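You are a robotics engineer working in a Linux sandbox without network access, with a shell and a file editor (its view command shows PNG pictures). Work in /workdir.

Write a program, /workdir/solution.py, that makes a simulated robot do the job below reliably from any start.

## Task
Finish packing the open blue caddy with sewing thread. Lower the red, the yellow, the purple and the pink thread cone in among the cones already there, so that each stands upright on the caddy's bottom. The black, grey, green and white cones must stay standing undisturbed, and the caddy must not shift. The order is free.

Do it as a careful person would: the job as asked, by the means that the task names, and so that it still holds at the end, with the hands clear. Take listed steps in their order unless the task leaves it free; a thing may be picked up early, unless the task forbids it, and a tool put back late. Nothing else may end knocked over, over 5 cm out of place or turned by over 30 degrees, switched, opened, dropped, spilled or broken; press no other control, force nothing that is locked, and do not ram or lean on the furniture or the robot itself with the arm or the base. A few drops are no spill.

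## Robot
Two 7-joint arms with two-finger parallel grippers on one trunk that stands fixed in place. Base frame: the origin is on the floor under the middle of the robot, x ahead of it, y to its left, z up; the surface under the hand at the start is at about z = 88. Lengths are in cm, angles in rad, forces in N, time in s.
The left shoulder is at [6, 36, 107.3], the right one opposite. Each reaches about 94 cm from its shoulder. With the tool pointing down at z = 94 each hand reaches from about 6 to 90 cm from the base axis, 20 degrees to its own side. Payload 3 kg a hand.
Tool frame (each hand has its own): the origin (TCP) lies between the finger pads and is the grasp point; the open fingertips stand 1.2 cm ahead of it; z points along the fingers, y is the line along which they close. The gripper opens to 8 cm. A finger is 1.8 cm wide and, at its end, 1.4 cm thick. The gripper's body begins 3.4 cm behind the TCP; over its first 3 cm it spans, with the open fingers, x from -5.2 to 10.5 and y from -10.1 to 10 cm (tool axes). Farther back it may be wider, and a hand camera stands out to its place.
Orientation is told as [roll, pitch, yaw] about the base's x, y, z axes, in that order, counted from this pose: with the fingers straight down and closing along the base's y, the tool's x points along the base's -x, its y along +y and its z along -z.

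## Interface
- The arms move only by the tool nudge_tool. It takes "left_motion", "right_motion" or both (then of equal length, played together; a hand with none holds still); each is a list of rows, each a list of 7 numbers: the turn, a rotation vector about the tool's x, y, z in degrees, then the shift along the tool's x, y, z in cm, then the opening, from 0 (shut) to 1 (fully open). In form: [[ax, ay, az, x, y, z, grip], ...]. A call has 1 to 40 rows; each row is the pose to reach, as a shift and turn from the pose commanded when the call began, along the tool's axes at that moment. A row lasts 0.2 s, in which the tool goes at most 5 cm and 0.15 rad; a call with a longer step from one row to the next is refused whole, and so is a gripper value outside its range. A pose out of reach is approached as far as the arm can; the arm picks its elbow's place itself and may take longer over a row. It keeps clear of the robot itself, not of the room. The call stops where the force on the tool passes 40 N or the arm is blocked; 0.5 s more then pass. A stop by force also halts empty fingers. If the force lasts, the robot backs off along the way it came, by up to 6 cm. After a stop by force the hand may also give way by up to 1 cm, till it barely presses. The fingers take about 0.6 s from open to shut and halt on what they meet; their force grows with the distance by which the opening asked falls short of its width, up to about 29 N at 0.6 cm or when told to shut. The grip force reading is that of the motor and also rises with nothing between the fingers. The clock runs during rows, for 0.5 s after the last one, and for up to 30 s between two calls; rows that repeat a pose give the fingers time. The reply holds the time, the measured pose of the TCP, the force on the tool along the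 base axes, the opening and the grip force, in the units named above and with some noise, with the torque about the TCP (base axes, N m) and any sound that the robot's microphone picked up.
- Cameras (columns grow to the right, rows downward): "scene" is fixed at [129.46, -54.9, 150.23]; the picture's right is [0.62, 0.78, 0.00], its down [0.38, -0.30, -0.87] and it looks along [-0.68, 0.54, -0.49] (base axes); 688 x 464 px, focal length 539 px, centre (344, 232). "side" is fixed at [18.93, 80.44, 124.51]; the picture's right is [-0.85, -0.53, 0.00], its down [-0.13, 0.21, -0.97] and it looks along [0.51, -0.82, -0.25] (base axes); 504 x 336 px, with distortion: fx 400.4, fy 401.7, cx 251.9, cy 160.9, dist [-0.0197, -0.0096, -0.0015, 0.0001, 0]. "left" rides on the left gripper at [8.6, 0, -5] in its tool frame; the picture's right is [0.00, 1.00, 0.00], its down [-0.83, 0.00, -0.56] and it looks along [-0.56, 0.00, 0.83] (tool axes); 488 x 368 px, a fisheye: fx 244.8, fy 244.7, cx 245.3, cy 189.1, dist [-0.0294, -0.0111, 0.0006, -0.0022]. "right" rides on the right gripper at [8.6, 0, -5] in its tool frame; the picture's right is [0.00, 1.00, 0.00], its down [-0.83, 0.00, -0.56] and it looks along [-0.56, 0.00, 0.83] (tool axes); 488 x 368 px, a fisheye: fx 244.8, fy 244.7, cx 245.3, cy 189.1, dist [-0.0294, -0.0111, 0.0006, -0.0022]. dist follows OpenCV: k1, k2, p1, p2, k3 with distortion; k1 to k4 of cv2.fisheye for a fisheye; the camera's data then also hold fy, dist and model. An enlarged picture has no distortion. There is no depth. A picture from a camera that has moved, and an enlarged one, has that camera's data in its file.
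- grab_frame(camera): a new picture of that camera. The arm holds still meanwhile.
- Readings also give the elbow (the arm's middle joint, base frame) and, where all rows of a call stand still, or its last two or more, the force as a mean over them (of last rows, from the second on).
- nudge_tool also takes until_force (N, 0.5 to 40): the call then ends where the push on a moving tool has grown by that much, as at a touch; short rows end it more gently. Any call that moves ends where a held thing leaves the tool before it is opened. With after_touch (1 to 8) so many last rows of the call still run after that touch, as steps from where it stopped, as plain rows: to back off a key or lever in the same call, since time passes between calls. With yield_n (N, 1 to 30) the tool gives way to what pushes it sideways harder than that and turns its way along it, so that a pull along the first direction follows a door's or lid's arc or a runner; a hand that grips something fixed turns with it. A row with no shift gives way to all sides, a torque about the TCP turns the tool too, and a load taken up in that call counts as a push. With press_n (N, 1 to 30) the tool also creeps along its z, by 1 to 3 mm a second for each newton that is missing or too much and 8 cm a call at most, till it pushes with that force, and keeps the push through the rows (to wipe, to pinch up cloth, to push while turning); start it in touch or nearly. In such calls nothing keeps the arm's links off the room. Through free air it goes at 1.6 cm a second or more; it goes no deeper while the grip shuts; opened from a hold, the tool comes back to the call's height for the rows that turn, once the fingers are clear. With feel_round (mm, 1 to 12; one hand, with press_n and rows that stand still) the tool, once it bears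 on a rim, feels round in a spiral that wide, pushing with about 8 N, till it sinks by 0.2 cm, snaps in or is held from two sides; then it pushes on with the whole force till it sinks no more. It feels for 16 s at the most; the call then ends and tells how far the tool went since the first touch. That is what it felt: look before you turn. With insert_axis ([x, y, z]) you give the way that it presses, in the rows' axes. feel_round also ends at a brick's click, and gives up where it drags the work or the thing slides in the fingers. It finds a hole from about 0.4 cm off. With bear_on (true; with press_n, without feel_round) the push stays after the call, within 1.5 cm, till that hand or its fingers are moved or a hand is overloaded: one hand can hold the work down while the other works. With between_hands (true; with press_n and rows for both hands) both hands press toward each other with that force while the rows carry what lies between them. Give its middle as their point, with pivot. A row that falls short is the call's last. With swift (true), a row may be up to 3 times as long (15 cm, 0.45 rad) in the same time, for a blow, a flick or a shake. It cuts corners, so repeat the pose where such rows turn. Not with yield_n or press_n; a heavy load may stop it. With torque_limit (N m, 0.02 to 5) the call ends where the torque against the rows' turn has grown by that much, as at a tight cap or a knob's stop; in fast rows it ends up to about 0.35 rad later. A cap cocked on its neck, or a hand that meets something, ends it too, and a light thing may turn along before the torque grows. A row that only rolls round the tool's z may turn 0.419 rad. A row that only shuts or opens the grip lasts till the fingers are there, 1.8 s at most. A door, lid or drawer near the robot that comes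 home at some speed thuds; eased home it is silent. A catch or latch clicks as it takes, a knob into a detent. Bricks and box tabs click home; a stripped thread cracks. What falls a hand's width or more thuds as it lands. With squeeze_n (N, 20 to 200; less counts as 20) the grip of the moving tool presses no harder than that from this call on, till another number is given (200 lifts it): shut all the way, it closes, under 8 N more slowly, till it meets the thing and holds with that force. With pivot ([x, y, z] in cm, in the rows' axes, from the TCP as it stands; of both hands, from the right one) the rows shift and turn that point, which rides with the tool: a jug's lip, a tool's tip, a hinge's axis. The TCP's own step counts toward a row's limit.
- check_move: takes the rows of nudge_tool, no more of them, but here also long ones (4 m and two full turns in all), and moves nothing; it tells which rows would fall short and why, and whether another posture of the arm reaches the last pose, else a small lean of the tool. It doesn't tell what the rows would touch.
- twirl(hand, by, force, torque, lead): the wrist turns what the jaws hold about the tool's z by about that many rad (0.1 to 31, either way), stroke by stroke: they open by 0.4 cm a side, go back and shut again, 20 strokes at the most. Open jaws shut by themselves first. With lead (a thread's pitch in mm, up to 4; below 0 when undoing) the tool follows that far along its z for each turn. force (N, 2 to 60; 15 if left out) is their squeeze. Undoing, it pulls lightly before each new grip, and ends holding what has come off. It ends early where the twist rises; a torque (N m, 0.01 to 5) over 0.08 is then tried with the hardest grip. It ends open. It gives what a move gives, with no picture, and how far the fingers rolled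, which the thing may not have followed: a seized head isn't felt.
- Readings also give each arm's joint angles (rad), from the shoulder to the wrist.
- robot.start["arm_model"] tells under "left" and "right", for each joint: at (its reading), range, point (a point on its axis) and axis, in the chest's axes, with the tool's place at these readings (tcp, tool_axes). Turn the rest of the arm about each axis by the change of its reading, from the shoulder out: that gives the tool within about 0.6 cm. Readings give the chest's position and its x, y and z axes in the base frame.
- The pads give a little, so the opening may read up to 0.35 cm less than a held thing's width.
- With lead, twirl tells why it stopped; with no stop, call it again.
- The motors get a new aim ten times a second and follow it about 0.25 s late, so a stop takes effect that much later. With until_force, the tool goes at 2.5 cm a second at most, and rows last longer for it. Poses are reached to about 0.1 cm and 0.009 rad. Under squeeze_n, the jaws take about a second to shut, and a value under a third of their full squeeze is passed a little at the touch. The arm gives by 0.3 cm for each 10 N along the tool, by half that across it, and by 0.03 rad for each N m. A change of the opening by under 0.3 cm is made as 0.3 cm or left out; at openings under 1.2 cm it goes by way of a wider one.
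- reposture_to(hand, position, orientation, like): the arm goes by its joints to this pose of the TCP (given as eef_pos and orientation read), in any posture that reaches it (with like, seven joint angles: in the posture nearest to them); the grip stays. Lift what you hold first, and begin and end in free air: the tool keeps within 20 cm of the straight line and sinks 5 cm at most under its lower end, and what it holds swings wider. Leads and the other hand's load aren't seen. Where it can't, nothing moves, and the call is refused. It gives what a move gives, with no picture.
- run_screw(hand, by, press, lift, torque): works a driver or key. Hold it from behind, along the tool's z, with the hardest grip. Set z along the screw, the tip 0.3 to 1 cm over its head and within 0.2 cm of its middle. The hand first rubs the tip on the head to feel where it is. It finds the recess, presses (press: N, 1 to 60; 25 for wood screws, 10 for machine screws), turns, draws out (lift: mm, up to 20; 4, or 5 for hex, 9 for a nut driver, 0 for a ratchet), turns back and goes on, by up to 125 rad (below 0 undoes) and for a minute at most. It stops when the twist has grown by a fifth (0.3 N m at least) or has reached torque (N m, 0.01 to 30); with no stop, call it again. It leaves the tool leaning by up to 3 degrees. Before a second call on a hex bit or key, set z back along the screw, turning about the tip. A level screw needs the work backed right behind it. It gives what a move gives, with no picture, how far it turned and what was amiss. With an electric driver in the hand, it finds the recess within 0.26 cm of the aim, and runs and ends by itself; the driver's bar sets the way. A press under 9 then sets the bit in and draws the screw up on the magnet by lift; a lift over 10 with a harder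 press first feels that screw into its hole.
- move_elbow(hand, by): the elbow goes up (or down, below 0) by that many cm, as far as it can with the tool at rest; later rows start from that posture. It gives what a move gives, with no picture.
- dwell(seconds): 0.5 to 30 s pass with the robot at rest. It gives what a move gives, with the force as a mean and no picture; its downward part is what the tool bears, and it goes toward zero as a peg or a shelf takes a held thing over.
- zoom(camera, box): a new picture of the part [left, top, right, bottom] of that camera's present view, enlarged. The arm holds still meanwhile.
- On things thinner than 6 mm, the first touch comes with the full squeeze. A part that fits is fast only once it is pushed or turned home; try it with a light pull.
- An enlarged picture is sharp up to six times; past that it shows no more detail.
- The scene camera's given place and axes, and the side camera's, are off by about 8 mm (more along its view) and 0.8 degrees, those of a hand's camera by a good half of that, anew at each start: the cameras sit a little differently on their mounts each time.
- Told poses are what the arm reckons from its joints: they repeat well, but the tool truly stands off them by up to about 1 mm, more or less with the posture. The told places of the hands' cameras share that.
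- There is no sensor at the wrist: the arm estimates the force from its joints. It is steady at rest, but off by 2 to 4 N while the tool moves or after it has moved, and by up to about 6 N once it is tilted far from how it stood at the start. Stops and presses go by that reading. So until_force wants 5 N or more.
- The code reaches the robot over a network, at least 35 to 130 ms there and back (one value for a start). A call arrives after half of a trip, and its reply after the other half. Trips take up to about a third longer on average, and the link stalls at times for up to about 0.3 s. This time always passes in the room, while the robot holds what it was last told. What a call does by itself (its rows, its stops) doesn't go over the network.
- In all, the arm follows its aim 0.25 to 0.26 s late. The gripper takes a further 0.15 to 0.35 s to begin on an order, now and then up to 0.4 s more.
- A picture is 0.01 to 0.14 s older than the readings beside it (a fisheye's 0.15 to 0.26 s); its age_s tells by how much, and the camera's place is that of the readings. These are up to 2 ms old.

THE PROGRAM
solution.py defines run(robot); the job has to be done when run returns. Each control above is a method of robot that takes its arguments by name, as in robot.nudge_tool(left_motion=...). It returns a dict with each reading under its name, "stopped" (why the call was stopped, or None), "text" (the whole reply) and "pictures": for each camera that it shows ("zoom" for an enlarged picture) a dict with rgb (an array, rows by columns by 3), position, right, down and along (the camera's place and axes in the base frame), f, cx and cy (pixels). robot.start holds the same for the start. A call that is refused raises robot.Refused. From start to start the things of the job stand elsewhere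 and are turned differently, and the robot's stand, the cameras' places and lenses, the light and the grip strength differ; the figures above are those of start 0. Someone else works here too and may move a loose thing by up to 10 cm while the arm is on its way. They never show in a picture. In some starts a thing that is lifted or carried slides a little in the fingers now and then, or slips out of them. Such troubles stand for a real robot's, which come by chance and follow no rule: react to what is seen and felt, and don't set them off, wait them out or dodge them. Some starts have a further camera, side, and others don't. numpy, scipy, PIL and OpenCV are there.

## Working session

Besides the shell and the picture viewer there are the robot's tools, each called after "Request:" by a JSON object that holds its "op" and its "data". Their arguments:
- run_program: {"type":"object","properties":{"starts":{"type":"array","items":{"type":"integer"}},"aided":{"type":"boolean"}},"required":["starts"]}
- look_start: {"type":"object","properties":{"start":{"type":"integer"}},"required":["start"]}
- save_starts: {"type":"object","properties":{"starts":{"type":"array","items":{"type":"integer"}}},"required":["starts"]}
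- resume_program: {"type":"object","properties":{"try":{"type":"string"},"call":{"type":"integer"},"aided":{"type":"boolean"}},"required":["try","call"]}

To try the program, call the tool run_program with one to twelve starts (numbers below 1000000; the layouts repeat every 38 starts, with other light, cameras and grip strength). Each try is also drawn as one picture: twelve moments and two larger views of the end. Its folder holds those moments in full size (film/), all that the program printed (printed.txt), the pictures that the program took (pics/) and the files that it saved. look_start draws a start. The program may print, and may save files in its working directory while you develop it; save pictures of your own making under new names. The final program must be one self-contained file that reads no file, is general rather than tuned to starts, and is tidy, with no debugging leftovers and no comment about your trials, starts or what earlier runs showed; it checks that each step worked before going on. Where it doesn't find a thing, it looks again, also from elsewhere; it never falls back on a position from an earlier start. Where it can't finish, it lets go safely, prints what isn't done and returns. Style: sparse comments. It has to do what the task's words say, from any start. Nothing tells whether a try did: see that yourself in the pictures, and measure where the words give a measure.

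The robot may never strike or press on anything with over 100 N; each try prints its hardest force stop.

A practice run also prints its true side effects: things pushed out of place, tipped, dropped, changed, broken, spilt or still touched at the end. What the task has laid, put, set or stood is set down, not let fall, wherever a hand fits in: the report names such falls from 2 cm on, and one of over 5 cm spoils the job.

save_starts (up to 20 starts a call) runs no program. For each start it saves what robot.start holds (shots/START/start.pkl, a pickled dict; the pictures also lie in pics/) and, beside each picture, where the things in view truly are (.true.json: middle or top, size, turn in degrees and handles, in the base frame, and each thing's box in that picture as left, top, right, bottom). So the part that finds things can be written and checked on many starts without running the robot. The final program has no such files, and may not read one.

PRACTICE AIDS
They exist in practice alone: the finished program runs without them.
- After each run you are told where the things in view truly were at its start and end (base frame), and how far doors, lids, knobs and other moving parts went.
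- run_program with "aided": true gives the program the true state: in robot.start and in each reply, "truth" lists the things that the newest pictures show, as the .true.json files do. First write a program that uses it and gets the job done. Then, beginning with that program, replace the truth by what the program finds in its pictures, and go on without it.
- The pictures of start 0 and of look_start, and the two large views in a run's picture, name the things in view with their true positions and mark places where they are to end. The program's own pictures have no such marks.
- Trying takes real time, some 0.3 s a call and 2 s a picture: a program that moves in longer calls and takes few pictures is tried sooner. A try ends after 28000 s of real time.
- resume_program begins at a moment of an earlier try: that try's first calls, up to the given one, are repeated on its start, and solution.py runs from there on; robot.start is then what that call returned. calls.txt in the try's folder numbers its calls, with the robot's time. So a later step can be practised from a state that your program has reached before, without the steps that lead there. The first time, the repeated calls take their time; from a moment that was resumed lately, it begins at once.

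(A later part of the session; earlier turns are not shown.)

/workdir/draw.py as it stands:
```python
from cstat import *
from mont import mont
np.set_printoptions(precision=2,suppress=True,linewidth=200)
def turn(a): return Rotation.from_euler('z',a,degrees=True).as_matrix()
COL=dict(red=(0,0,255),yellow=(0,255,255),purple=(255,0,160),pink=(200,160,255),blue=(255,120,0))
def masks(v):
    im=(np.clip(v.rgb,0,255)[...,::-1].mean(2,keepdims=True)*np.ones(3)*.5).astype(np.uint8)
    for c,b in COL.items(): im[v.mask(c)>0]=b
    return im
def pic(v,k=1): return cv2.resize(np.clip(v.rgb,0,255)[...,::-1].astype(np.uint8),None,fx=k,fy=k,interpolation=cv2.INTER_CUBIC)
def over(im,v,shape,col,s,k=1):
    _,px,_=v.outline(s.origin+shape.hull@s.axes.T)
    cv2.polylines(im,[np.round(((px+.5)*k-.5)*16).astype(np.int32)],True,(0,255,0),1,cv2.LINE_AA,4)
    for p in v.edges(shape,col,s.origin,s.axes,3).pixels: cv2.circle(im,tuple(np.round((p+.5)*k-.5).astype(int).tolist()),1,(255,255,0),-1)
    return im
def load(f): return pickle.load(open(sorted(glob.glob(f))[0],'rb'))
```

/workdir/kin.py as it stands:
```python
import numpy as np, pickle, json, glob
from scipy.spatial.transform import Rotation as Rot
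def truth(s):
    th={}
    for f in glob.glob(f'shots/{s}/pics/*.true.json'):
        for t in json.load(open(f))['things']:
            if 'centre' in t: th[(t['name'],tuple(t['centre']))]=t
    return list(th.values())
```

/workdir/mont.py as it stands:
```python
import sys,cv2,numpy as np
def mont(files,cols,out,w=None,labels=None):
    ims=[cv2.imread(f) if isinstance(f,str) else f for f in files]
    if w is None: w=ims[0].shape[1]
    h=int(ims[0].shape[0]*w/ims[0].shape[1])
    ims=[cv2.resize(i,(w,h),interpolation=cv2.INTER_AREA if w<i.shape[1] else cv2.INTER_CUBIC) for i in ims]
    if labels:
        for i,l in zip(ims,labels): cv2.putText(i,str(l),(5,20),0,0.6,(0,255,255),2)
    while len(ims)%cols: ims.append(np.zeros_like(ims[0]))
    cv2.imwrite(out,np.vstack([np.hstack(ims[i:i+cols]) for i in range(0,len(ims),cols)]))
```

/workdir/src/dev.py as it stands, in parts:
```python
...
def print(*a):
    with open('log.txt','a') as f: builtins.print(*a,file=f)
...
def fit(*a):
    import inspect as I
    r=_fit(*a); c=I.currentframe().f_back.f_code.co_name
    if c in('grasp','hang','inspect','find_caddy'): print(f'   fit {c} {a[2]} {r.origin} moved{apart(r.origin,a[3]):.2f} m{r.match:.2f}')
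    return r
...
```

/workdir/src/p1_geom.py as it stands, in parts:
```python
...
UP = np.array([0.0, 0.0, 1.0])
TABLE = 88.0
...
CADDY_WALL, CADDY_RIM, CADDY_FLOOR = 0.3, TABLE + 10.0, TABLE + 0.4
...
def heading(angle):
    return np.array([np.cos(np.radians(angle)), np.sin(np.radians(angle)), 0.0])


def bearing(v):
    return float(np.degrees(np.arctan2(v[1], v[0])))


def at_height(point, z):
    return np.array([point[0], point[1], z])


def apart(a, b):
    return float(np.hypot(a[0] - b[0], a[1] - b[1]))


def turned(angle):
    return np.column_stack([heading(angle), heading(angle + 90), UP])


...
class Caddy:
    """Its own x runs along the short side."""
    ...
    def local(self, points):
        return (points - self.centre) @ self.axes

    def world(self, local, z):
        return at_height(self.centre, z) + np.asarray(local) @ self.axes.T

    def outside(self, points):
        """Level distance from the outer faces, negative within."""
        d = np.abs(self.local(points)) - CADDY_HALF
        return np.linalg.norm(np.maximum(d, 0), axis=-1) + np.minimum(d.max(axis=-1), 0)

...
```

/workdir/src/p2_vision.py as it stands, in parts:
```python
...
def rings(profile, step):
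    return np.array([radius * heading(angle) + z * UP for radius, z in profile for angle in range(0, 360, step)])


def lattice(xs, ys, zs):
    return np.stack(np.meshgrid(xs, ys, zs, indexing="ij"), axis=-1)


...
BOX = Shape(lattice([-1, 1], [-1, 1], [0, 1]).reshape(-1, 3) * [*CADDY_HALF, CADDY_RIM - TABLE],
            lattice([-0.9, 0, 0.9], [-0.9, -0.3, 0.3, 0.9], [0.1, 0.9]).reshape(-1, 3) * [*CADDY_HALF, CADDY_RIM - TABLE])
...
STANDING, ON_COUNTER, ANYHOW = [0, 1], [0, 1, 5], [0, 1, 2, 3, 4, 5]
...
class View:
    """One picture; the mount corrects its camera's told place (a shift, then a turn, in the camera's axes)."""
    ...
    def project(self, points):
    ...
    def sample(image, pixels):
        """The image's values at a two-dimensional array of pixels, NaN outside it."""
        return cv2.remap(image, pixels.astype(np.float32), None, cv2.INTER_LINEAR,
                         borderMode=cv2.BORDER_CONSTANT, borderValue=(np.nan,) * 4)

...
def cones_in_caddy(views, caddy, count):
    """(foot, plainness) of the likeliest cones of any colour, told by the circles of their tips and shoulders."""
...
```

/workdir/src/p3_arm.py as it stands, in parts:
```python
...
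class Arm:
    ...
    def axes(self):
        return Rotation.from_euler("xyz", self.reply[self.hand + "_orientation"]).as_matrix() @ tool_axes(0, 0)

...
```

View /workdir/v/a.png

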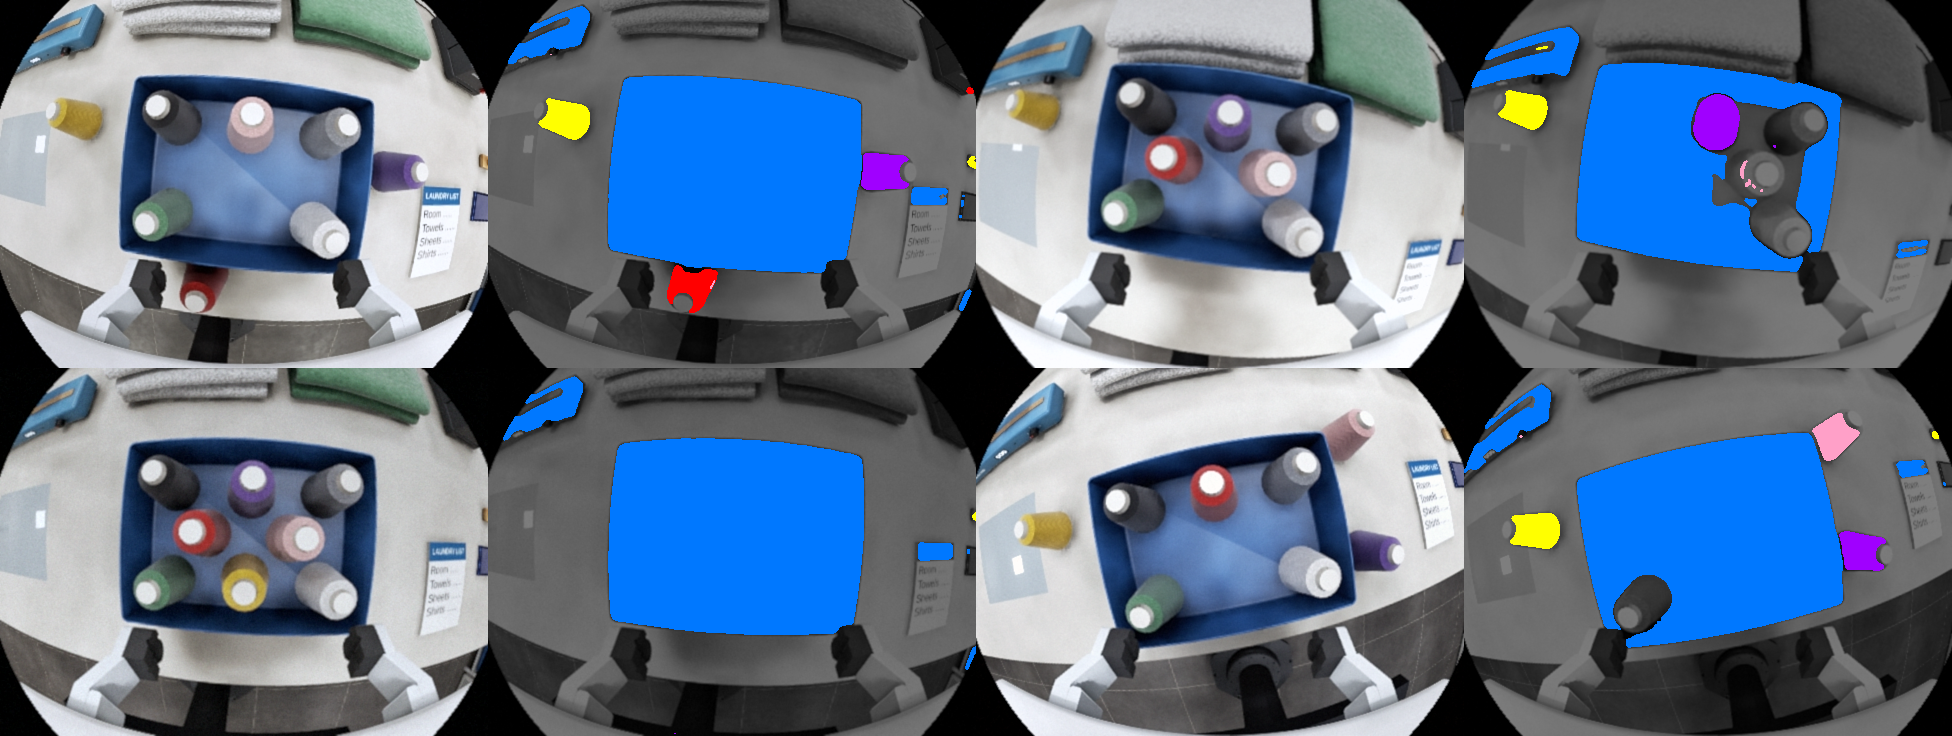

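```bash
cd /workdir && cat cstat.py | head -60; python3 - <<'E'
import pickle,glob
d=pickle.load(open(sorted(glob.glob('runs/010_start41/016*'))[0],'rb'))
for t in d['truth']: print(t)
E
```

```text
exec(open('src/p1_geom.py').read()); exec(open('src/p2_vision.py').read())
import pickle,glob,json
from kin import truth
import collections
def items():
    for s in range(40):
        st=pickle.load(open(f'shots/{s}/start.pkl','rb'))
        for cam,p in st['pictures'].items(): yield s,cam,p,truth(s)
    for f in sorted(glob.glob('runs/*/*.pkl')):
        d=pickle.load(open(f,'rb'))
        if isinstance(d,dict) and 'tag' in d: yield f,d['tag'],d['pic'],d['truth']
if __name__=='__main__':
    import matplotlib; 
{'name': 'thread cone', 'centre': [64.4, -3.9, 93.7], 'size': [6.0, 6.0, 11.5], 'yaw': -91.0, 'tilt': 0, 'foot_top_z': [88.0, 99.5]}
{'name': 'room caddy', 'top': [80.0, -8.4, 88.3], 'size': [28.4, 20.4], 'yaw': -90.0}
{'name': 'thread cone', 'centre': [86.8, 20.1, 93.7], 'size': [6.0, 6.0, 11.5], 'yaw': 6.0, 'tilt': 0, 'foot_top_z': [88.0, 99.5]}
{'name': 'thread cone', 'centre': [82.8, -30.7, 93.7], 'size': [6.0, 6.0, 11.5], 'yaw': 25.0, 'tilt': 0, 'foot_top_z': [88.0, 99.5]}
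{'name': 'thread cone', 'centre': [86.2, -8.4, 94.1], 'size': [6.0, 6.0, 11.5], 'yaw': 35.0, 'tilt': 0, 'foot_top_z': [88.4, 99.9]}
{'name': 'thread cone', 'centre': [86.5, 2.1, 94.1], 'size': [6.0, 6.0, 11.5], 'yaw': 180.0, 'tilt': 0, 'foot_top_z': [88.4, 99.9]}
{'name': 'thread cone', 'centre': [86.5, -18.9, 94.1], 'size': [6.0, 6.0, 11.5], 'yaw': 180.0, 'tilt': 0, 'foot_top_z': [88.4, 99.9]}
{'name': 'thread cone', 'centre': [73.5, 2.1, 94.1], 'size': [6.0, 6.0, 11.5], 'yaw': 180.0, 'tilt': 0, 'foot_top_z': [88.4, 99.9]}
{'name': 'thread cone', 'centre': [73.5, -18.9, 94.1], 'size': [6.0, 6.0, 11.5], 'yaw': 180.0, 'tilt': 0, 'foot_top_z': [88.4, 99.9]}
{'name': 'room caddy', 'centre': [80.0, -8.4, 93.0], 'size': [30.0, 22.0, 10.0], 'yaw': -90.0, 'tilt': 0, 'foot_top_z': [88.0, 98.0]}
```

```bash
cd /workdir && cat > t2.py <<'E'
from draw import *
import collections
R=collections.defaultdict(list)
for f in sorted(glob.glob('runs/010*/*.pkl')):
    d=pickle.load(open(f,'rb'))
    if not isinstance(d,dict) or 'tag' not in d or not d['tag'].startswith('look_at'): continue
    T=[t for t in d['truth'] if t['name']=='thread cone']
    if len(T)!=8: continue
    v=View(d['pic'],d['mount'])
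    for i,n in ((3,'pink'),(0,'red'),(2,'purple'),(5,'grey'),(7,'white')):
        t=T[i]; foot=np.array([*t['centre'][:2],t['foot_top_z'][0]])
        ins=foot[2]>88.2
        b=bearing(v.position-foot)
        out=[]
        for r,z in ((2.95,3),(2.6,6.5),(1.75,10.3)):
            pts=np.array([foot+r*heading(b+a)+z*UP for a in range(-50,51,10)])
            s=v.sample(v.hsv,v.project(pts)[None])[0]
            s[:,0]=(s[:,0]+180)%360-180
            out.append(np.nanmedian(s,axis=0))
        R[n,ins,f.split('/')[1][4:]].append(np.concatenate(out))
for k in sorted(R): print(k,len(R[k]),np.nanmedian(R[k],axis=0))
E
python3 t2.py 2>/dev/null
```

```text
('grey', np.True_, 'start41') 9 [-138.29    0.16   81.44 -138.21    0.13  111.09 -135.5     0.06  148.12]
('grey', np.True_, 'start42') 13 [-137.27    0.19   49.34 -136.15    0.15   66.08 -135.62    0.08  110.16]
('grey', np.True_, 'start43') 14 [-135.72    0.21   63.9  -134.24    0.16   84.97 -133.27    0.09  146.33]
('grey', np.True_, 'start45') 14 [-129.61    0.12   58.47 -122.57    0.08   81.33  -80.21    0.03  145.61]
('grey', np.True_, 'start46') 13 [-134.77    0.17   77.32 -131.87    0.14   93.32 -127.34    0.07  134.  ]
('grey', np.True_, 'start47') 18 [-135.88    0.23   69.48 -133.64    0.17   73.93 -133.96    0.1   148.36]
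('grey', np.True_, 'start48') 14 [-140.56    0.2    54.81 -140.18    0.16   68.82 -141.86    0.08  128.46]
('grey', np.True_, 'start50') 11 [-137.73    0.2    64.58 -137.72    0.16   74.49 -134.2     0.07  115.26]
('pink', np.False_, 'start41') 7 [ -0.64   0.22 149.01   1.65   0.23 145.05   1.2    0.13 188.38]
('pink', np.False_, 'start42') 9 [  2.54   0.24 138.37   2.16   0.25 134.16  -3.95   0.17 173.01]
('pink', np.False_, 'start43') 10 [  1.85   0.2  163.42   0.67   0.2  162.79  -6.8    0.13 193.15]
('pink', np.False_, 'start45') 9 [  0.93   0.26 129.42   1.56   0.25 140.79   4.47   0.17 182.81]
('pink', np.False_, 'start46') 10 [  3.87   0.25 150.93   2.82   0.25 149.57  -3.52   0.15 180.81]
('pink', np.False_, 'start47') 13 [-15.89   0.21 128.36  -8.43   0.22 140.92  -8.24   0.16 202.5 ]
('pink', np.False_, 'start48') 10 [  3.49   0.23 139.94   3.58   0.23 137.    -0.86   0.18 158.91]
('pink', np.False_, 'start50') 10 [-144.11    0.73   98.49  -15.35    0.23   78.71   -2.05    0.17  170.48]
('pink', np.True_, 'start41') 2 [-39.53   0.1  150.82 -24.25   0.11 159.73  -3.79   0.13 200.26]
('pink', np.True_, 'start42') 4 [-30.17   0.18  83.11 -22.08   0.17 106.62  -4.44   0.16 180.02]
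('pink', np.True_, 'start43') 4 [-35.49   0.15 127.89 -23.77   0.14 147.44  -8.02   0.13 213.67]
('pink', np.True_, 'start45') 5 [-13.58   0.17  99.82  -1.46   0.2  118.11   1.64   0.15 194.16]
('pink', np.True_, 'start46') 3 [-14.5    0.19 113.12  -8.73   0.18 139.03  -6.87   0.14 206.58]
('pink', np.True_, 'start47') 5 [-33.72   0.13 150.17 -27.13   0.14 153.44  -8.64   0.14 209.59]
('pink', np.True_, 'start48') 4 [-22.63   0.16 102.61 -18.24   0.15 125.8   -5.92   0.13 191.49]
('pink', np.True_, 'start50') 1 [ -1.57   0.21  79.33  -2.72   0.19 105.21  -3.04   0.17 183.48]
('purple', np.False_, 'start41') 9 [-106.15    0.43   73.55 -103.16    0.4    99.52  -97.86    0.38  145.84]
('purple', np.False_, 'start42') 7 [-98.5    0.4   70.36 -98.69   0.42  83.75 -99.5    0.23 107.33]
('purple', np.False_, 'start43') 8 [ -99.16    0.41  108.25  -99.27    0.42  112.54 -100.28    0.37  131.93]
('purple', np.False_, 'start45') 13 [-142.88    0.55   81.93  -94.75    0.4    60.43  -93.79    0.38  145.2 ]
('purple', np.False_, 'start46') 9 [-99.32   0.4   68.71 -99.14   0.41  81.18 -97.71   0.43 112.06]
('purple', np.False_, 'start47') 12 [-135.67    0.51  113.94 -106.14    0.47   87.52 -101.24    0.47  146.26]
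('purple', np.False_, 'start48') 8 [-97.66   0.18 104.29 -98.36   0.46  90.18 -99.86   0.47 101.97]
('purple', np.False_, 'start50') 7 [-100.09    0.39   77.96  -99.81    0.41   80.43  -96.52    0.19  134.94]
('purple', np.True_, 'start42') 6 [-104.23    0.29   51.62 -102.54    0.26   77.43  -99.36    0.46  124.26]
('purple', np.True_, 'start43') 6 [-107.93    0.28   67.87 -105.14    0.26   91.79  -99.65    0.46  148.43]
('purple', np.True_, 'start45') 1 [-85.81   0.2   56.63 -79.3    0.2   77.95 -93.01   0.44 132.29]
('purple', np.True_, 'start46') 4 [-93.6    0.26  57.65 -94.02   0.24  88.38 -98.13   0.44 143.93]
('purple', np.True_, 'start47') 6 [-106.39    0.33   56.78 -104.96    0.3    73.3  -100.5     0.47  146.14]
('purple', np.True_, 'start48') 6 [-105.39    0.25   60.34 -104.5     0.24   78.33  -99.84    0.46  128.59]
('purple', np.True_, 'start50') 4 [-106.53    0.27   70.05 -105.3     0.26   84.72  -98.82    0.48  119.35]
('red', np.False_, 'start41') 9 [-143.74    0.65   95.7    -1.47    0.62   63.38    1.81    0.73  123.26]
('red', np.False_, 'start42') 8 [  1.39   0.63  65.95   1.12   0.64  89.23  -7.32   0.17 108.5 ]
('red', np.False_, 'start43') 9 [  1.13   0.72 133.38   1.11   0.71 141.12   0.78   0.57 191.87]
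('red', np.False_, 'start45') 8 [  3.03   0.74 115.43   2.91   0.74 120.96   3.91   0.65 158.32]
('red', np.False_, 'start46') 7 [  1.02   0.63 128.21   1.26   0.62 135.77   2.39   0.27 193.36]
('red', np.False_, 'start47') 7 [ -3.46   0.58 109.48  -2.15   0.61 116.62   0.13   0.67 153.38]
('red', np.False_, 'start48') 9 [  2.48   0.74  95.94   2.39   0.72 107.17   2.15   0.76 118.86]
('red', np.False_, 'start50') 8 [   1.28    0.6   101.19    0.99    0.61   96.6  -135.41    0.08  198.11]
('red', np.True_, 'start42') 5 [ -9.45   0.31  78.04  -6.65   0.32  88.     1.29   0.75 133.89]
('red', np.True_, 'start43') 5 [-14.49   0.31  86.86 -10.33   0.32 102.91   0.59   0.71 166.2 ]
('red', np.True_, 'start45') 6 [ -6.79   0.39  62.37  -3.87   0.37  79.98   2.47   0.73 147.48]
('red', np.True_, 'start46') 6 [ -8.56   0.33  84.89  -7.12   0.32 104.36   0.88   0.71 165.46]
('red', np.True_, 'start47') 11 [-20.57   0.39  63.89 -11.61   0.36  88.44  -0.38   0.69 165.77]
('red', np.True_, 'start48') 5 [ -7.74   0.33  73.97  -6.01   0.31  84.99   1.58   0.73 141.37]
('red', np.True_, 'start50') 3 [-11.87   0.33  69.8   -7.25   0.33  80.37   1.39   0.75 139.98]
('white', np.True_, 'start41') 9 [-137.97    0.09  139.48 -136.83    0.07  146.71 -134.56    0.03  213.03]
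('white', np.True_, 'start42') 13 [-137.54    0.12   98.98 -136.91    0.09  108.61 -134.43    0.04  184.46]
('white', np.True_, 'start43') 14 [-135.58    0.11  130.19 -134.86    0.08  152.39 -134.22    0.03  210.  ]
('white', np.True_, 'start45') 14 [-125.27    0.06  132.59 -106.73    0.05  139.14 -130.54    0.03  208.2 ]
('white', np.True_, 'start46') 13 [-133.15    0.1   133.12 -130.68    0.08  148.93 -137.61    0.03  212.91]
('white', np.True_, 'start47') 18 [-136.32    0.12  135.54 -135.73    0.1   147.73 -137.15    0.03  225.94]
('white', np.True_, 'start48') 14 [-141.45    0.12  104.18 -141.52    0.1   121.61 -134.46    0.04  194.83]
('white', np.True_, 'start50') 11 [-137.49    0.11  137.79 -136.49    0.09  142.47 -132.47    0.03  182.05]
```

```bash
cd /workdir && cat > t3.py <<'E'
from draw import *
import collections
R=collections.defaultdict(list); P=[]
for f in sorted(glob.glob('runs/01*/*inspect*.pkl')+glob.glob('runs/009*/*inspect*.pkl')):
    d=pickle.load(open(f,'rb'))
    T=[t for t in d['truth'] if t['name']=='thread cone']
    C=[t for t in d['truth'] if t['name']=='room caddy'][0]
    c=C.get('top',C.get('centre'))
    v=View(d['pic'],d['mount'])
    caddy=Caddy(c[0],c[1],0)
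    box=fit(v,BOX,'blue',at_height(caddy.centre,TABLE),turned(0),ON_COUNTER,1.0)
    pictured=Caddy(*box.origin[:2],bearing(box.axes[:,0]))
    for foot,p in cones_in_caddy([v],pictured,9):
        foot2=caddy.world(pictured.local(foot),CADDY_FLOOR)
        i=min(range(len(T)),key=lambda i:apart(T[i]['centre'],foot2)); e=apart(T[i]['centre'],foot2)
        P.append((e<1,p,e))
        if e<1 and len(T)==8:
            rgb=np.nanmedian(v.sample(v.rgb,v.project(foot+rings([(1.8,10.3)],20))[None])[0],axis=0)
            h=cv2.cvtColor(rgb[None,None].astype(np.float32),cv2.COLOR_RGB2HSV)[0,0]
            R[i].append([*(rgb/rgb.max()),(h[0]+180)%360-180,h[1],p,e])
P=np.array(P)
print('true',np.percentile(P[P[:,0]>0,1],[0,1,5,50]),'err',np.percentile(P[P[:,0]>0,2],[50,90,100]),'false',np.percentile(P[P[:,0]==0,1],[50,95,100]))
for k in sorted(R): print(k,len(R[k]),np.min(R[k],axis=0),np.median(R[k],axis=0),np.max(R[k],axis=0))
E
python3 t3.py 2>/dev/null
```

```text
true [0.47 0.52 0.6  0.86] err [0.07 0.16 0.25] false [0.21 0.27 0.3 ]
0 34 [ 1.    0.31  0.3  -0.69  0.63  0.51  0.05] [1.   0.35 0.35 0.7  0.66 0.61 0.11] [1.   0.38 0.38 2.36 0.7  0.74 0.25]
1 13 [ 1.    0.84  0.32 45.75  0.58  0.89  0.  ] [ 1.    0.87  0.37 47.41  0.63  0.96  0.07] [ 1.    0.91  0.42 51.1   0.68  0.99  0.18]
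2 31 [   0.69    0.55    1.   -103.12    0.4     0.47    0.05] [  0.71   0.57   1.   -99.7    0.43   0.73   0.07] [  0.77   0.6    1.   -93.16   0.45   0.88   0.21]
3 22 [  1.     0.82   0.84 -11.09   0.11   0.93   0.05] [ 1.    0.86  0.87 -5.73  0.14  0.96  0.07] [1.   0.89 0.91 0.68 0.18 0.99 0.18]
4 40 [   0.9     0.91    0.93 -148.57    0.03    0.61    0.05] [   0.96    0.95    1.   -115.54    0.06    0.65    0.1 ] [ 1.    0.98  1.   18.    0.1   0.7   0.18]
5 40 [   0.9     0.92    1.   -147.87    0.02    0.92    0.05] [   0.92    0.94    1.   -131.93    0.08    0.97    0.05] [  1.     0.98   1.   -68.05   0.1    0.99   0.16]
6 40 [  0.69   1.     0.77 125.75   0.21   0.81   0.07] [  0.73   1.     0.82 139.78   0.27   0.87   0.11] [  0.79   1.     0.88 147.5    0.31   0.94   0.11]
7 40 [   0.95    0.96    1.   -145.05    0.01    0.77    0.07] [   0.97    0.98    1.   -135.07    0.03    0.88    0.07] [   0.99    0.99    1.   -118.      0.05    0.94    0.21]
```

```bash
cd /workdir && cat tplan.py; cat kin.py | head -40
```

```text
import time,sys
exec(open('src/p1_geom.py').read())
from kin import truth
mode=sys.argv[1]
for s in ([int(a) for a in sys.argv[2:]] or range(38)):
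    T=truth(s); cones=[t['centre'] for t in T if t['name']=='thread cone']
    fixed=[at_height(c,CADDY_FLOOR) for c in cones if c[2]>94]; c=np.mean(fixed,0)+np.random.normal(0,.1,3); fixed=[f+at_height(np.random.normal(0,.1,2),0) for f in fixed]
    loose=sorted([at_height(c,TABLE) for c in cones if c[2]<94],key=lambda p:-p[1])
    b=Bench(Caddy(c[0],c[1],0),fixed,dict(zip('ABCD',loose)))
    if mode=='j':
        rng=np.random.default_rng()
        for k in 'ABCD':
            for _ in range(50):
                p=b.cones[k]+rng.uniform(4,10)*heading(rng.uniform(0,360))
                if 45<p[0]<99 and b.caddy.outside(p)>4 and min(apart(p,f) for f in b.feet(k))>7.5: b.cones[k]=p; break
    t=time.time(); out=[]
    todo=list(b.cones); W=[]
    while todo:
        W=plan_job(b,todo,set(),W); p=W[0]
        if p.pick is None: out.append(f'RELAY {b.cones[p.colour][:2].round()} spot {b.caddy.local(p.goal).round(1)}')
        else:
            c1=column_clearance(b,p.hand,p.colour,b.cones[p.colour],tool_axes(p.pick.yaw,p.lean),p.depth,p.pick.opening); c2=column_clearance(b,p.hand,p.colour,p.goal,tool_axes(p.place.yaw,p.lean),p.depth,p.place.opening)
            out.append(f'{p.hand[0]}{b.caddy.local(p.goal).round(1)} l{p.lean}{"*"*(p.depth<2)} {min(c1,1.5):.1f}{"n"*(p.pick.opening<8)}/{c2:.1f}{"n"*(p.place.opening<6)}')
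        b.cones[p.colour]=p.goal+np.r_[np.random.normal(0,.15,2),0]; todo.remove(p.colour)
    print(s,round(b.caddy.centre[0]),f'{time.time()-t:.0f}s',' | '.join(out),flush=True)
import numpy as np, pickle, json, glob
from scipy.spatial.transform import Rotation as Rot
def truth(s):
    th={}
    for f in glob.glob(f'shots/{s}/pics/*.true.json'):
        for t in json.load(open(f))['things']:
            if 'centre' in t: th[(t['name'],tuple(t['centre']))]=t
    return list(th.values())
```

```bash
cd /workdir && export OMP_NUM_THREADS=1 OPENBLAS_NUM_THREADS=1; (timeout 560 python3 tplan.py j $(seq 0 18) > j1.txt 2>&1 &) ; timeout 560 python3 tplan.py j $(seq 19 37) > j2.txt 2>&1; sleep 5; cat j1.txt j2.txt | cut -c1-200
```

```text
0 62 5s r[5.8 0.2] l0 1.5/1.4 | l[0.  5.8] l0 1.5/1.5 | l[-5.8  0.2] l15 1.5/1.3n | r[-0.  -5.6] l0 1.5/1.4
1 68 82s r[ 5.5 -0.3] l10 1.5/1.5 | l[-0.5  5.4] l0 1.5/1.5 | r[-0.5 -5.6] l0 1.5/1.4 | RELAY [98. 16.] spot [-6.1 -0.1]
2 84 6s l[5.5 0.3] l45 1.5/1.2 | r[-0.2 -5.8] l-20 1.5/1.5 | l[-0.3  5.6] l10 1.5/1.2 | r[-5.9 -0.5] l10 1.5/1.2n
3 80 75s RELAY [ 98. -32.] spot [ 6.8 -0.9] | r[0.7 5.1] l10 1.5/1.5 | l[-5.9  0.2] l20 1.5/1.0n | r[ 0.1 -5.5] l0 1.5/1.4
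4 81 6s r[ 5.8 -0.2] l30 1.5/0.8 | l[0.  5.7] l10 1.3/1.5 | r[-0.1 -5.9] l5 1.5/1.0 | l[-5.9 -0.1] l5 1.5/0.9
19 65 6s r[5.9 0.1] l0 1.5/1.5 | l[0.2 5.7] l0 1.5/1.5 | r[ 0.  -5.5] l10 1.2/1.1 | l[-5.8  0.3] l0 1.1/1.0
20 70 6s r[ 5.8 -0. ] l0 1.5/1.2 | l[-0.2  5.7] l0 1.5/1.5 | r[-0.1 -5.6] l0 1.5/1.3 | l[-6.   0.5] l20 1.5/0.9n
21 82 8s r[ 5.8 -0. ] l45 1.3/1.1 | l[-0.1  5.7] l-20 1.5/1.5 | l[-5.9  0. ] l25 1.5/1.0n | r[-0.2 -5.6] l15 1.5/0.8
22 68 5s l[ 5.9 -0.1] l0 1.5/1.1 | r[ 0.1 -5.7] l0 1.5/1.5 | r[-5.7 -0.2] l0 1.5/1.0 | l[0.1 5.7] l0 1.5/1.0
23 75 8s l[0.1 5.3] l5 1.5/1.5 | r[ 5.9 -0.2] l35* 1.5/1.1 | l[-5.9 -0.3] l0 1.5/1.0 | r[-0.1 -5.8] l0 1.5/1.5
24 79 6s r[ 5.9 -0. ] l15 1.4/1.2n | l[0.1 5.7] l10 1.5/1.5 | l[-5.9  0.1] l5 1.5/0.9 | r[-0.2 -5.6] l0 1.5/1.5
25 83 6s r[ 5.7 -0.3] l40 1.5/1.1 | l[0.1 5.6] l-15 1.5/1.3 | r[ 0.1 -6. ] l10 0.9n/1.2 | l[-5.7 -0. ] l10 1.5/1.0
26 67 5s r[ 5.9 -0. ] l0 1.5/1.3 | l[-0.   5.4] l0 1.5/1.5 | r[ 0.2 -5.7] l0 1.5/1.4 | l[-5.9 -0.2] l0 1.5/1.0
27 83 8s r[ 5.6 -0.2] l45 1.5/1.1 | l[-0.1  5.6] l15 0.9n/0.8 | r[-0.  -5.8] l10 1.5/1.1 | l[-5.9 -0.1] l30 1.5/0.8
28 81 7s l[5.9 0. ] l45 1.5/1.2 | r[ 0.3 -5.8] l-15 1.5/1.5 | l[0.1 5.7] l10 1.4/1.2 | r[-5.8 -0.3] l25 1.5/1.0
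29 75 6s l[0.2 5.6] l10 1.5/1.1 | l[-5.8  0. ] l10 1.5/1.0 | r[ 5.9 -0.3] l0 1.5/1.5 | r[ 0.  -5.9] l0 1.5/1.5
30 81 6s r[ 5.6 -0.5] l30 1.5/0.8 | l[-0.2  5.3] l10 1.5/1.5 | r[-0.3 -6. ] l-20 1.5/1.0 | l[-5.9 -0.1] l5 1.5/0.9
31 85 6s r[ 4.9 -0.1] l40 1.5/1.3 | l[-0.2  6. ] l-20 1.5/1.2 | r[-0.  -6.1] l15 1.5/0.8 | l[-5.8 -0.2] l15 1.5/0.9
32 90 71s r[ 2.1 -0.4] l50 1.5/0.8 | l[0.1 6.5] l-40* 1.5/0.7n | r[-0.2 -7.5] l-35 1.5/0.3n | l[-6.   0.7] l25* 1.5/1.1
33 75 7s r[5.8 0. ] l45 1.5/1.0 | l[-0.2  5.6] l0 1.5/1.5 | l[-5.9 -0.1] l40 1.5/0.5 | r[-0.1 -5.8] l0 1.5/1.0
34 68 5s r[ 5.8 -0.3] l25 1.5/1.0 | l[0.1 5.5] l0 1.5/1.5 | l[-5.8 -0.1] l0 1.5/1.0 | r[-0.2 -5.9] l0 1.5/1.0
35 84 7s r[ 5.3 -0.5] l40 1.5/1.3 | l[0.  5.4] l-20 1.5/1.5 | r[-0.2 -6. ] l15 1.5/0.8 | l[-5.9  0. ] l20 1.5/1.2n
36 66 6s r[ 5.8 -0.2] l25 1.5/1.0 | l[-0.1  5.4] l0 1.5/1.5 | r[ 0.1 -5.8] l0 1.5/1.3 | l[-5.9 -0.5] l30 1.5/0.7
37 64 5s r[5.9 0. ] l0 1.5/1.5 | l[0.  5.6] l0 1.5/1.5 | r[-0.  -5.6] l0 1.5/1.5 | l[-5.8 -0.2] l5 1.5/1.1
```

```bash
cd /workdir && cat j1.txt | cut -c1-200 | tail -14; cat > t4.py <<'E'
from draw import *
out=[];ims=[]
for f in sorted(glob.glob('runs/01*/*hang*.pkl')+glob.glob('runs/009*/*hang*.pkl')):
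    d=pickle.load(open(f,'rb'))
    run=f.split('/')[1]
    d0=pickle.load(open(sorted(glob.glob(f'runs/{run}/*inspect*.pkl'))[0],'rb'))
    C=[t for t in d0['truth'] if t['name']=='room caddy'][0]
    c=C.get('top',C.get('centre'))
    caddy=Caddy(c[0],c[1],0)
    if caddy.outside(d['point'])>-1: continue
    v=View(d['pic'],d['mount'])
    box=fit(v,BOX,'blue',at_height(caddy.centre,TABLE),turned(0),ON_COUNTER,1.0)
    off=fit(v,BOX,'blue',at_height(caddy.centre,TABLE)+4*heading(np.random.uniform(0,360)),turned(0),ON_COUNTER,1.0)
    print(f[5:24],f'm{box.match:.2f}',box.origin[:2]-caddy.centre[:2],f'{bearing(box.axes[:,0]):.1f}  off m{off.match:.2f}')
    ims.append(over(pic(v),v,BOX,'blue',box))
mont(ims[:12],4,'v/a.png')
E
python3 t4.py 2>/dev/null
```

```text
0 62 5s r[5.8 0.2] l0 1.5/1.4 | l[0.  5.8] l0 1.5/1.5 | l[-5.8  0.2] l15 1.5/1.3n | r[-0.  -5.6] l0 1.5/1.4
1 68 82s r[ 5.5 -0.3] l10 1.5/1.5 | l[-0.5  5.4] l0 1.5/1.5 | r[-0.5 -5.6] l0 1.5/1.4 | RELAY [98. 16.] spot [-6.1 -0.1]
2 84 6s l[5.5 0.3] l45 1.5/1.2 | r[-0.2 -5.8] l-20 1.5/1.5 | l[-0.3  5.6] l10 1.5/1.2 | r[-5.9 -0.5] l10 1.5/1.2n
3 80 75s RELAY [ 98. -32.] spot [ 6.8 -0.9] | r[0.7 5.1] l10 1.5/1.5 | l[-5.9  0.2] l20 1.5/1.0n | r[ 0.1 -5.5] l0 1.5/1.4
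4 81 6s r[ 5.8 -0.2] l30 1.5/0.8 | l[0.  5.7] l10 1.3/1.5 | r[-0.1 -5.9] l5 1.5/1.0 | l[-5.9 -0.1] l5 1.5/0.9
009_start32/015_han m0.24 [0.22 0.1 ] -1.9  off m0.00
009_start32/022_han m0.49 [-0.11 -0.01] 0.2  off m0.18
009_start32/029_han m0.62 [-0.13 -0.03] 0.1  off m0.13
009_start32/036_han m0.26 [ 1.15 -0.03] -0.2  off m0.00
010_start41/015_han m0.74 [-0.01 -0.05] 0.1  off m0.00
010_start42/015_han m0.61 [-0.01 -0.06] 0.4  off m0.00
010_start42/022_han m0.87 [0.23 0.11] 0.1  off m0.28
010_start42/029_han m0.71 [-0.02  0.  ] 0.2  off m0.32
010_start42/038_han m0.49 [0.6  0.16] 0.3  off m0.47
010_start43/017_han m0.28 [-0.11 -0.13] 0.2  off m0.09
010_start43/024_han m0.81 [ 0.06 -0.05] 0.1  off m0.41
010_start43/031_han m0.65 [-0.17 -0.12] 0.1  off m0.24
010_start43/046_han m0.36 [ 0.63 -0.05] 0.4  off m0.18
010_start45/017_han m0.31 [-0.44 -0.03] 0.1  off m0.20
010_start45/024_han m0.80 [-0.12 -0.12] -0.0  off m0.41
010_start45/033_han m0.68 [-0.14 -0.07] -0.1  off m0.12
010_start45/040_han m0.32 [ 1.31 -0.15] -0.8  off m0.33
010_start46/015_han m0.84 [-0.2  -0.21] 0.1  off m0.32
010_start46/022_han m0.47 [ 0.5  -0.11] 0.4  off m0.14
010_start46/029_han m0.83 [-0.06  0.02] 0.2  off m0.00
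010_start46/036_han m0.49 [-0.13 -0.04] 0.2  off m0.00
010_start47/015_han m0.83 [-0.13  0.02] 0.1  off m0.40
010_start47/031_han m0.89 [-0.03  0.11] -0.1  off m0.00
010_start47/038_han m0.57 [0.66 0.15] 0.1  off m0.30
010_start47/052_han m0.73 [-0.11  0.01] 0.0  off m0.20
010_start48/017_han m0.20 [0.01 0.06] -0.2  off m0.15
010_start48/024_han m0.81 [ 0.14 -0.08] -0.0  off m0.00
010_start48/031_han m0.62 [-0.04  0.02] -0.1  off m0.00
010_start48/040_han m0.35 [ 0.98 -0.01] 0.2  off m0.09
010_start50/015_han m0.75 [ 0.04 -0.04] 0.3  off m0.00
010_start50/022_han m0.80 [0.24 0.21] 0.1  off m0.23
010_start50/029_han m0.31 [1.   0.24] 0.2  off m0.11
010_start50/036_han m0.62 [ 0.06 -0.05] -0.2  off m0.00
```

View /workdir/v/a.png

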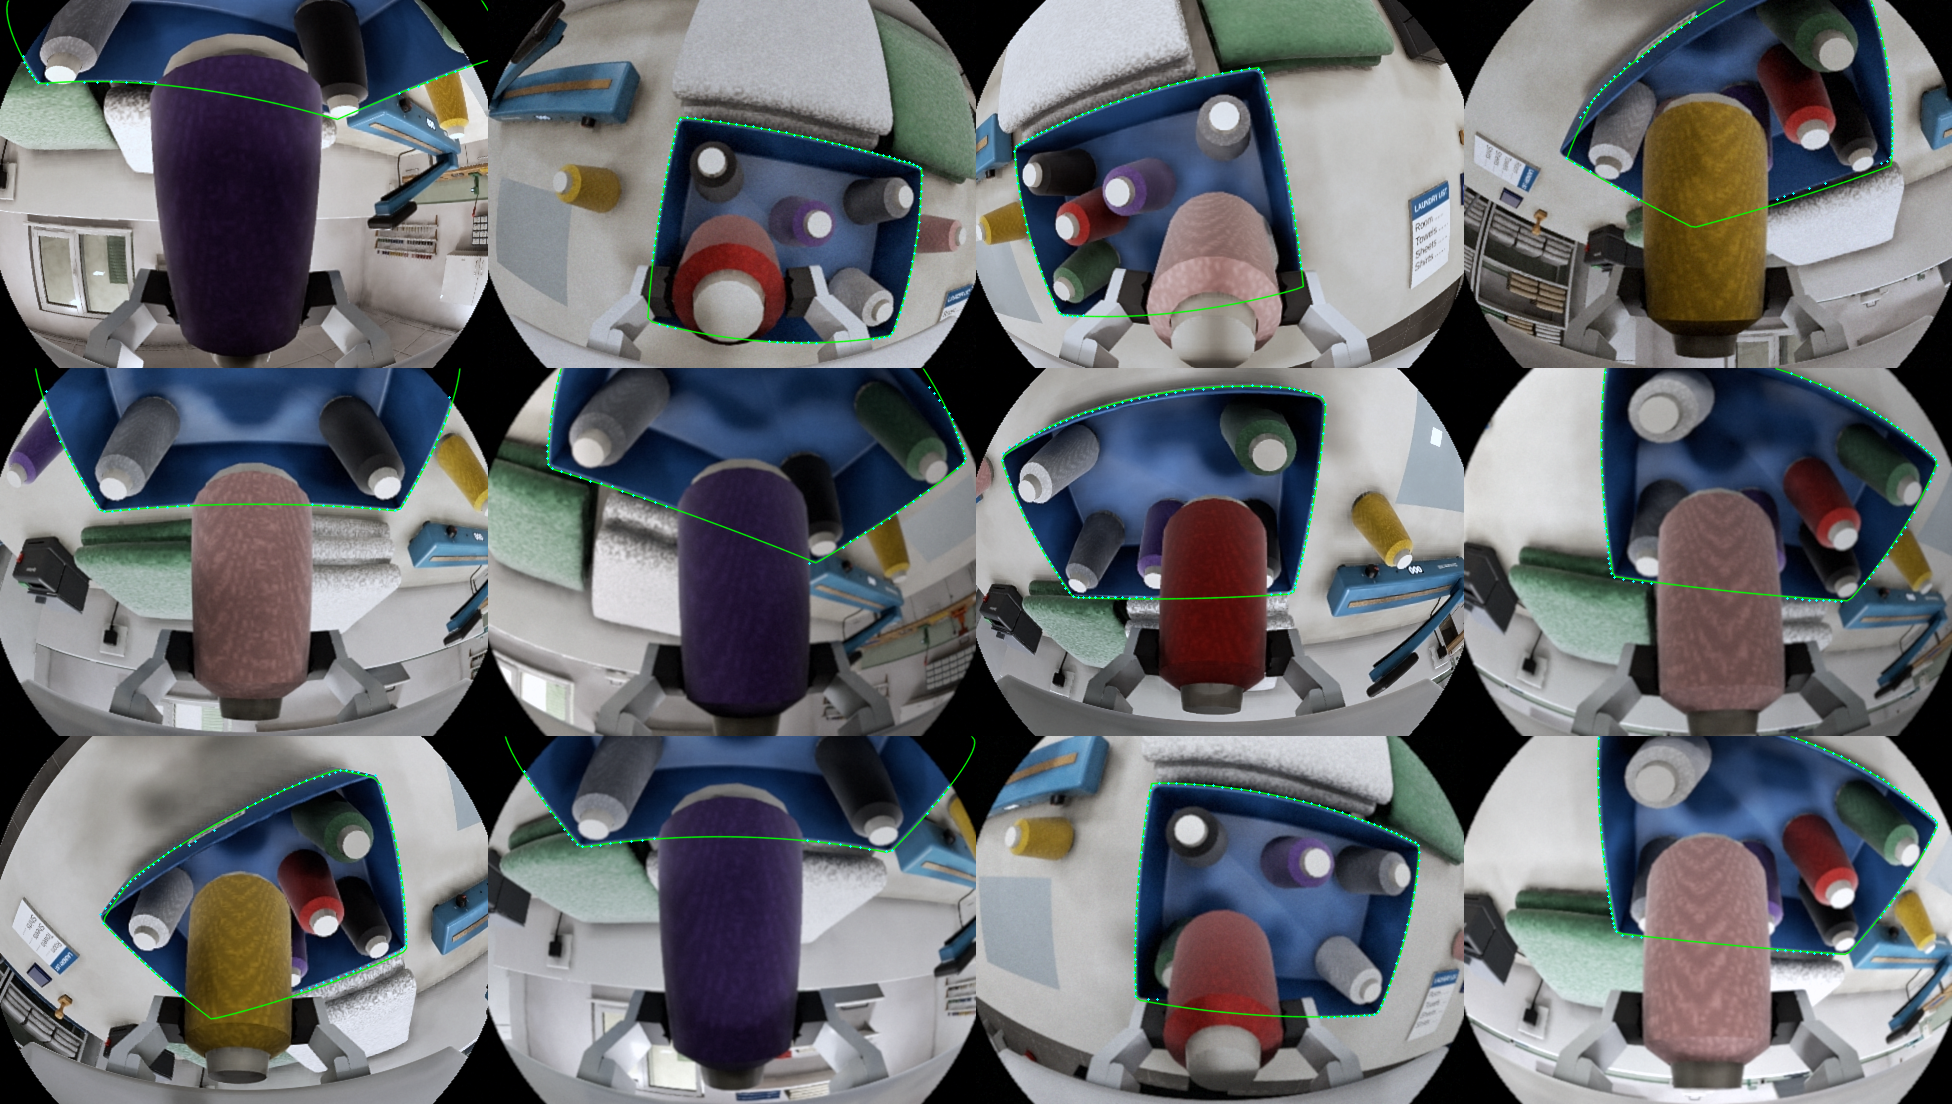

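```bash
cd /workdir && pkill -f tplan.py; cat > t5.py <<'E'
from draw import *
def bare(v,places):
    pixels=v.project(places)
    _,s,val=np.moveaxis(v.sample(v.hsv,pixels),2,0)
    pale=(s<0.1)&(val>60)&(pixels[...,1]<0.66*len(v.rgb))
    return pale&(np.abs(val/np.median(val[pale])-1)<0.2)
ims=[]
for run in sorted(glob.glob('runs/010*'))[:6]+['runs/009_start32']:
    V=[View(d['pic']) for d in (load(run+'/001*'),load(run+'/002*'))]
    places=lattice(range(40,100),range(-70,71),[TABLE])[:,:,0]
    B=np.any([bare(v,places) for v in V],axis=0)
    room=ndimage.distance_transform_edt(np.pad(B,1))[1:-1,1:-1]
    top=[np.nan_to_num(v.sample(v.rgb,v.project(lattice(np.arange(40,100,.25),np.arange(-70,71,.25),[TABLE])[:,:,0])))[...,::-1].clip(0,255).astype(np.uint8) for v in V]
    m=cv2.cvtColor(cv2.resize((B*80+room*10).clip(0,255).astype(np.uint8),None,fx=4,fy=4,interpolation=0),cv2.COLOR_GRAY2BGR)
    while room.max()>5.5:
        i=np.unravel_index(room.argmax(),room.shape); spot=places[i]
        cv2.circle(m,(int(i[1])*4,int(i[0])*4),13,(0,0,255),1)
        room[np.linalg.norm(places-spot,axis=2)<9]=0
    ims+=[x[::-1,::-1] for x in top+[m]]
mont(ims,3,'v/a.png')
E
python3 t5.py
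```

```text
(no output)
```

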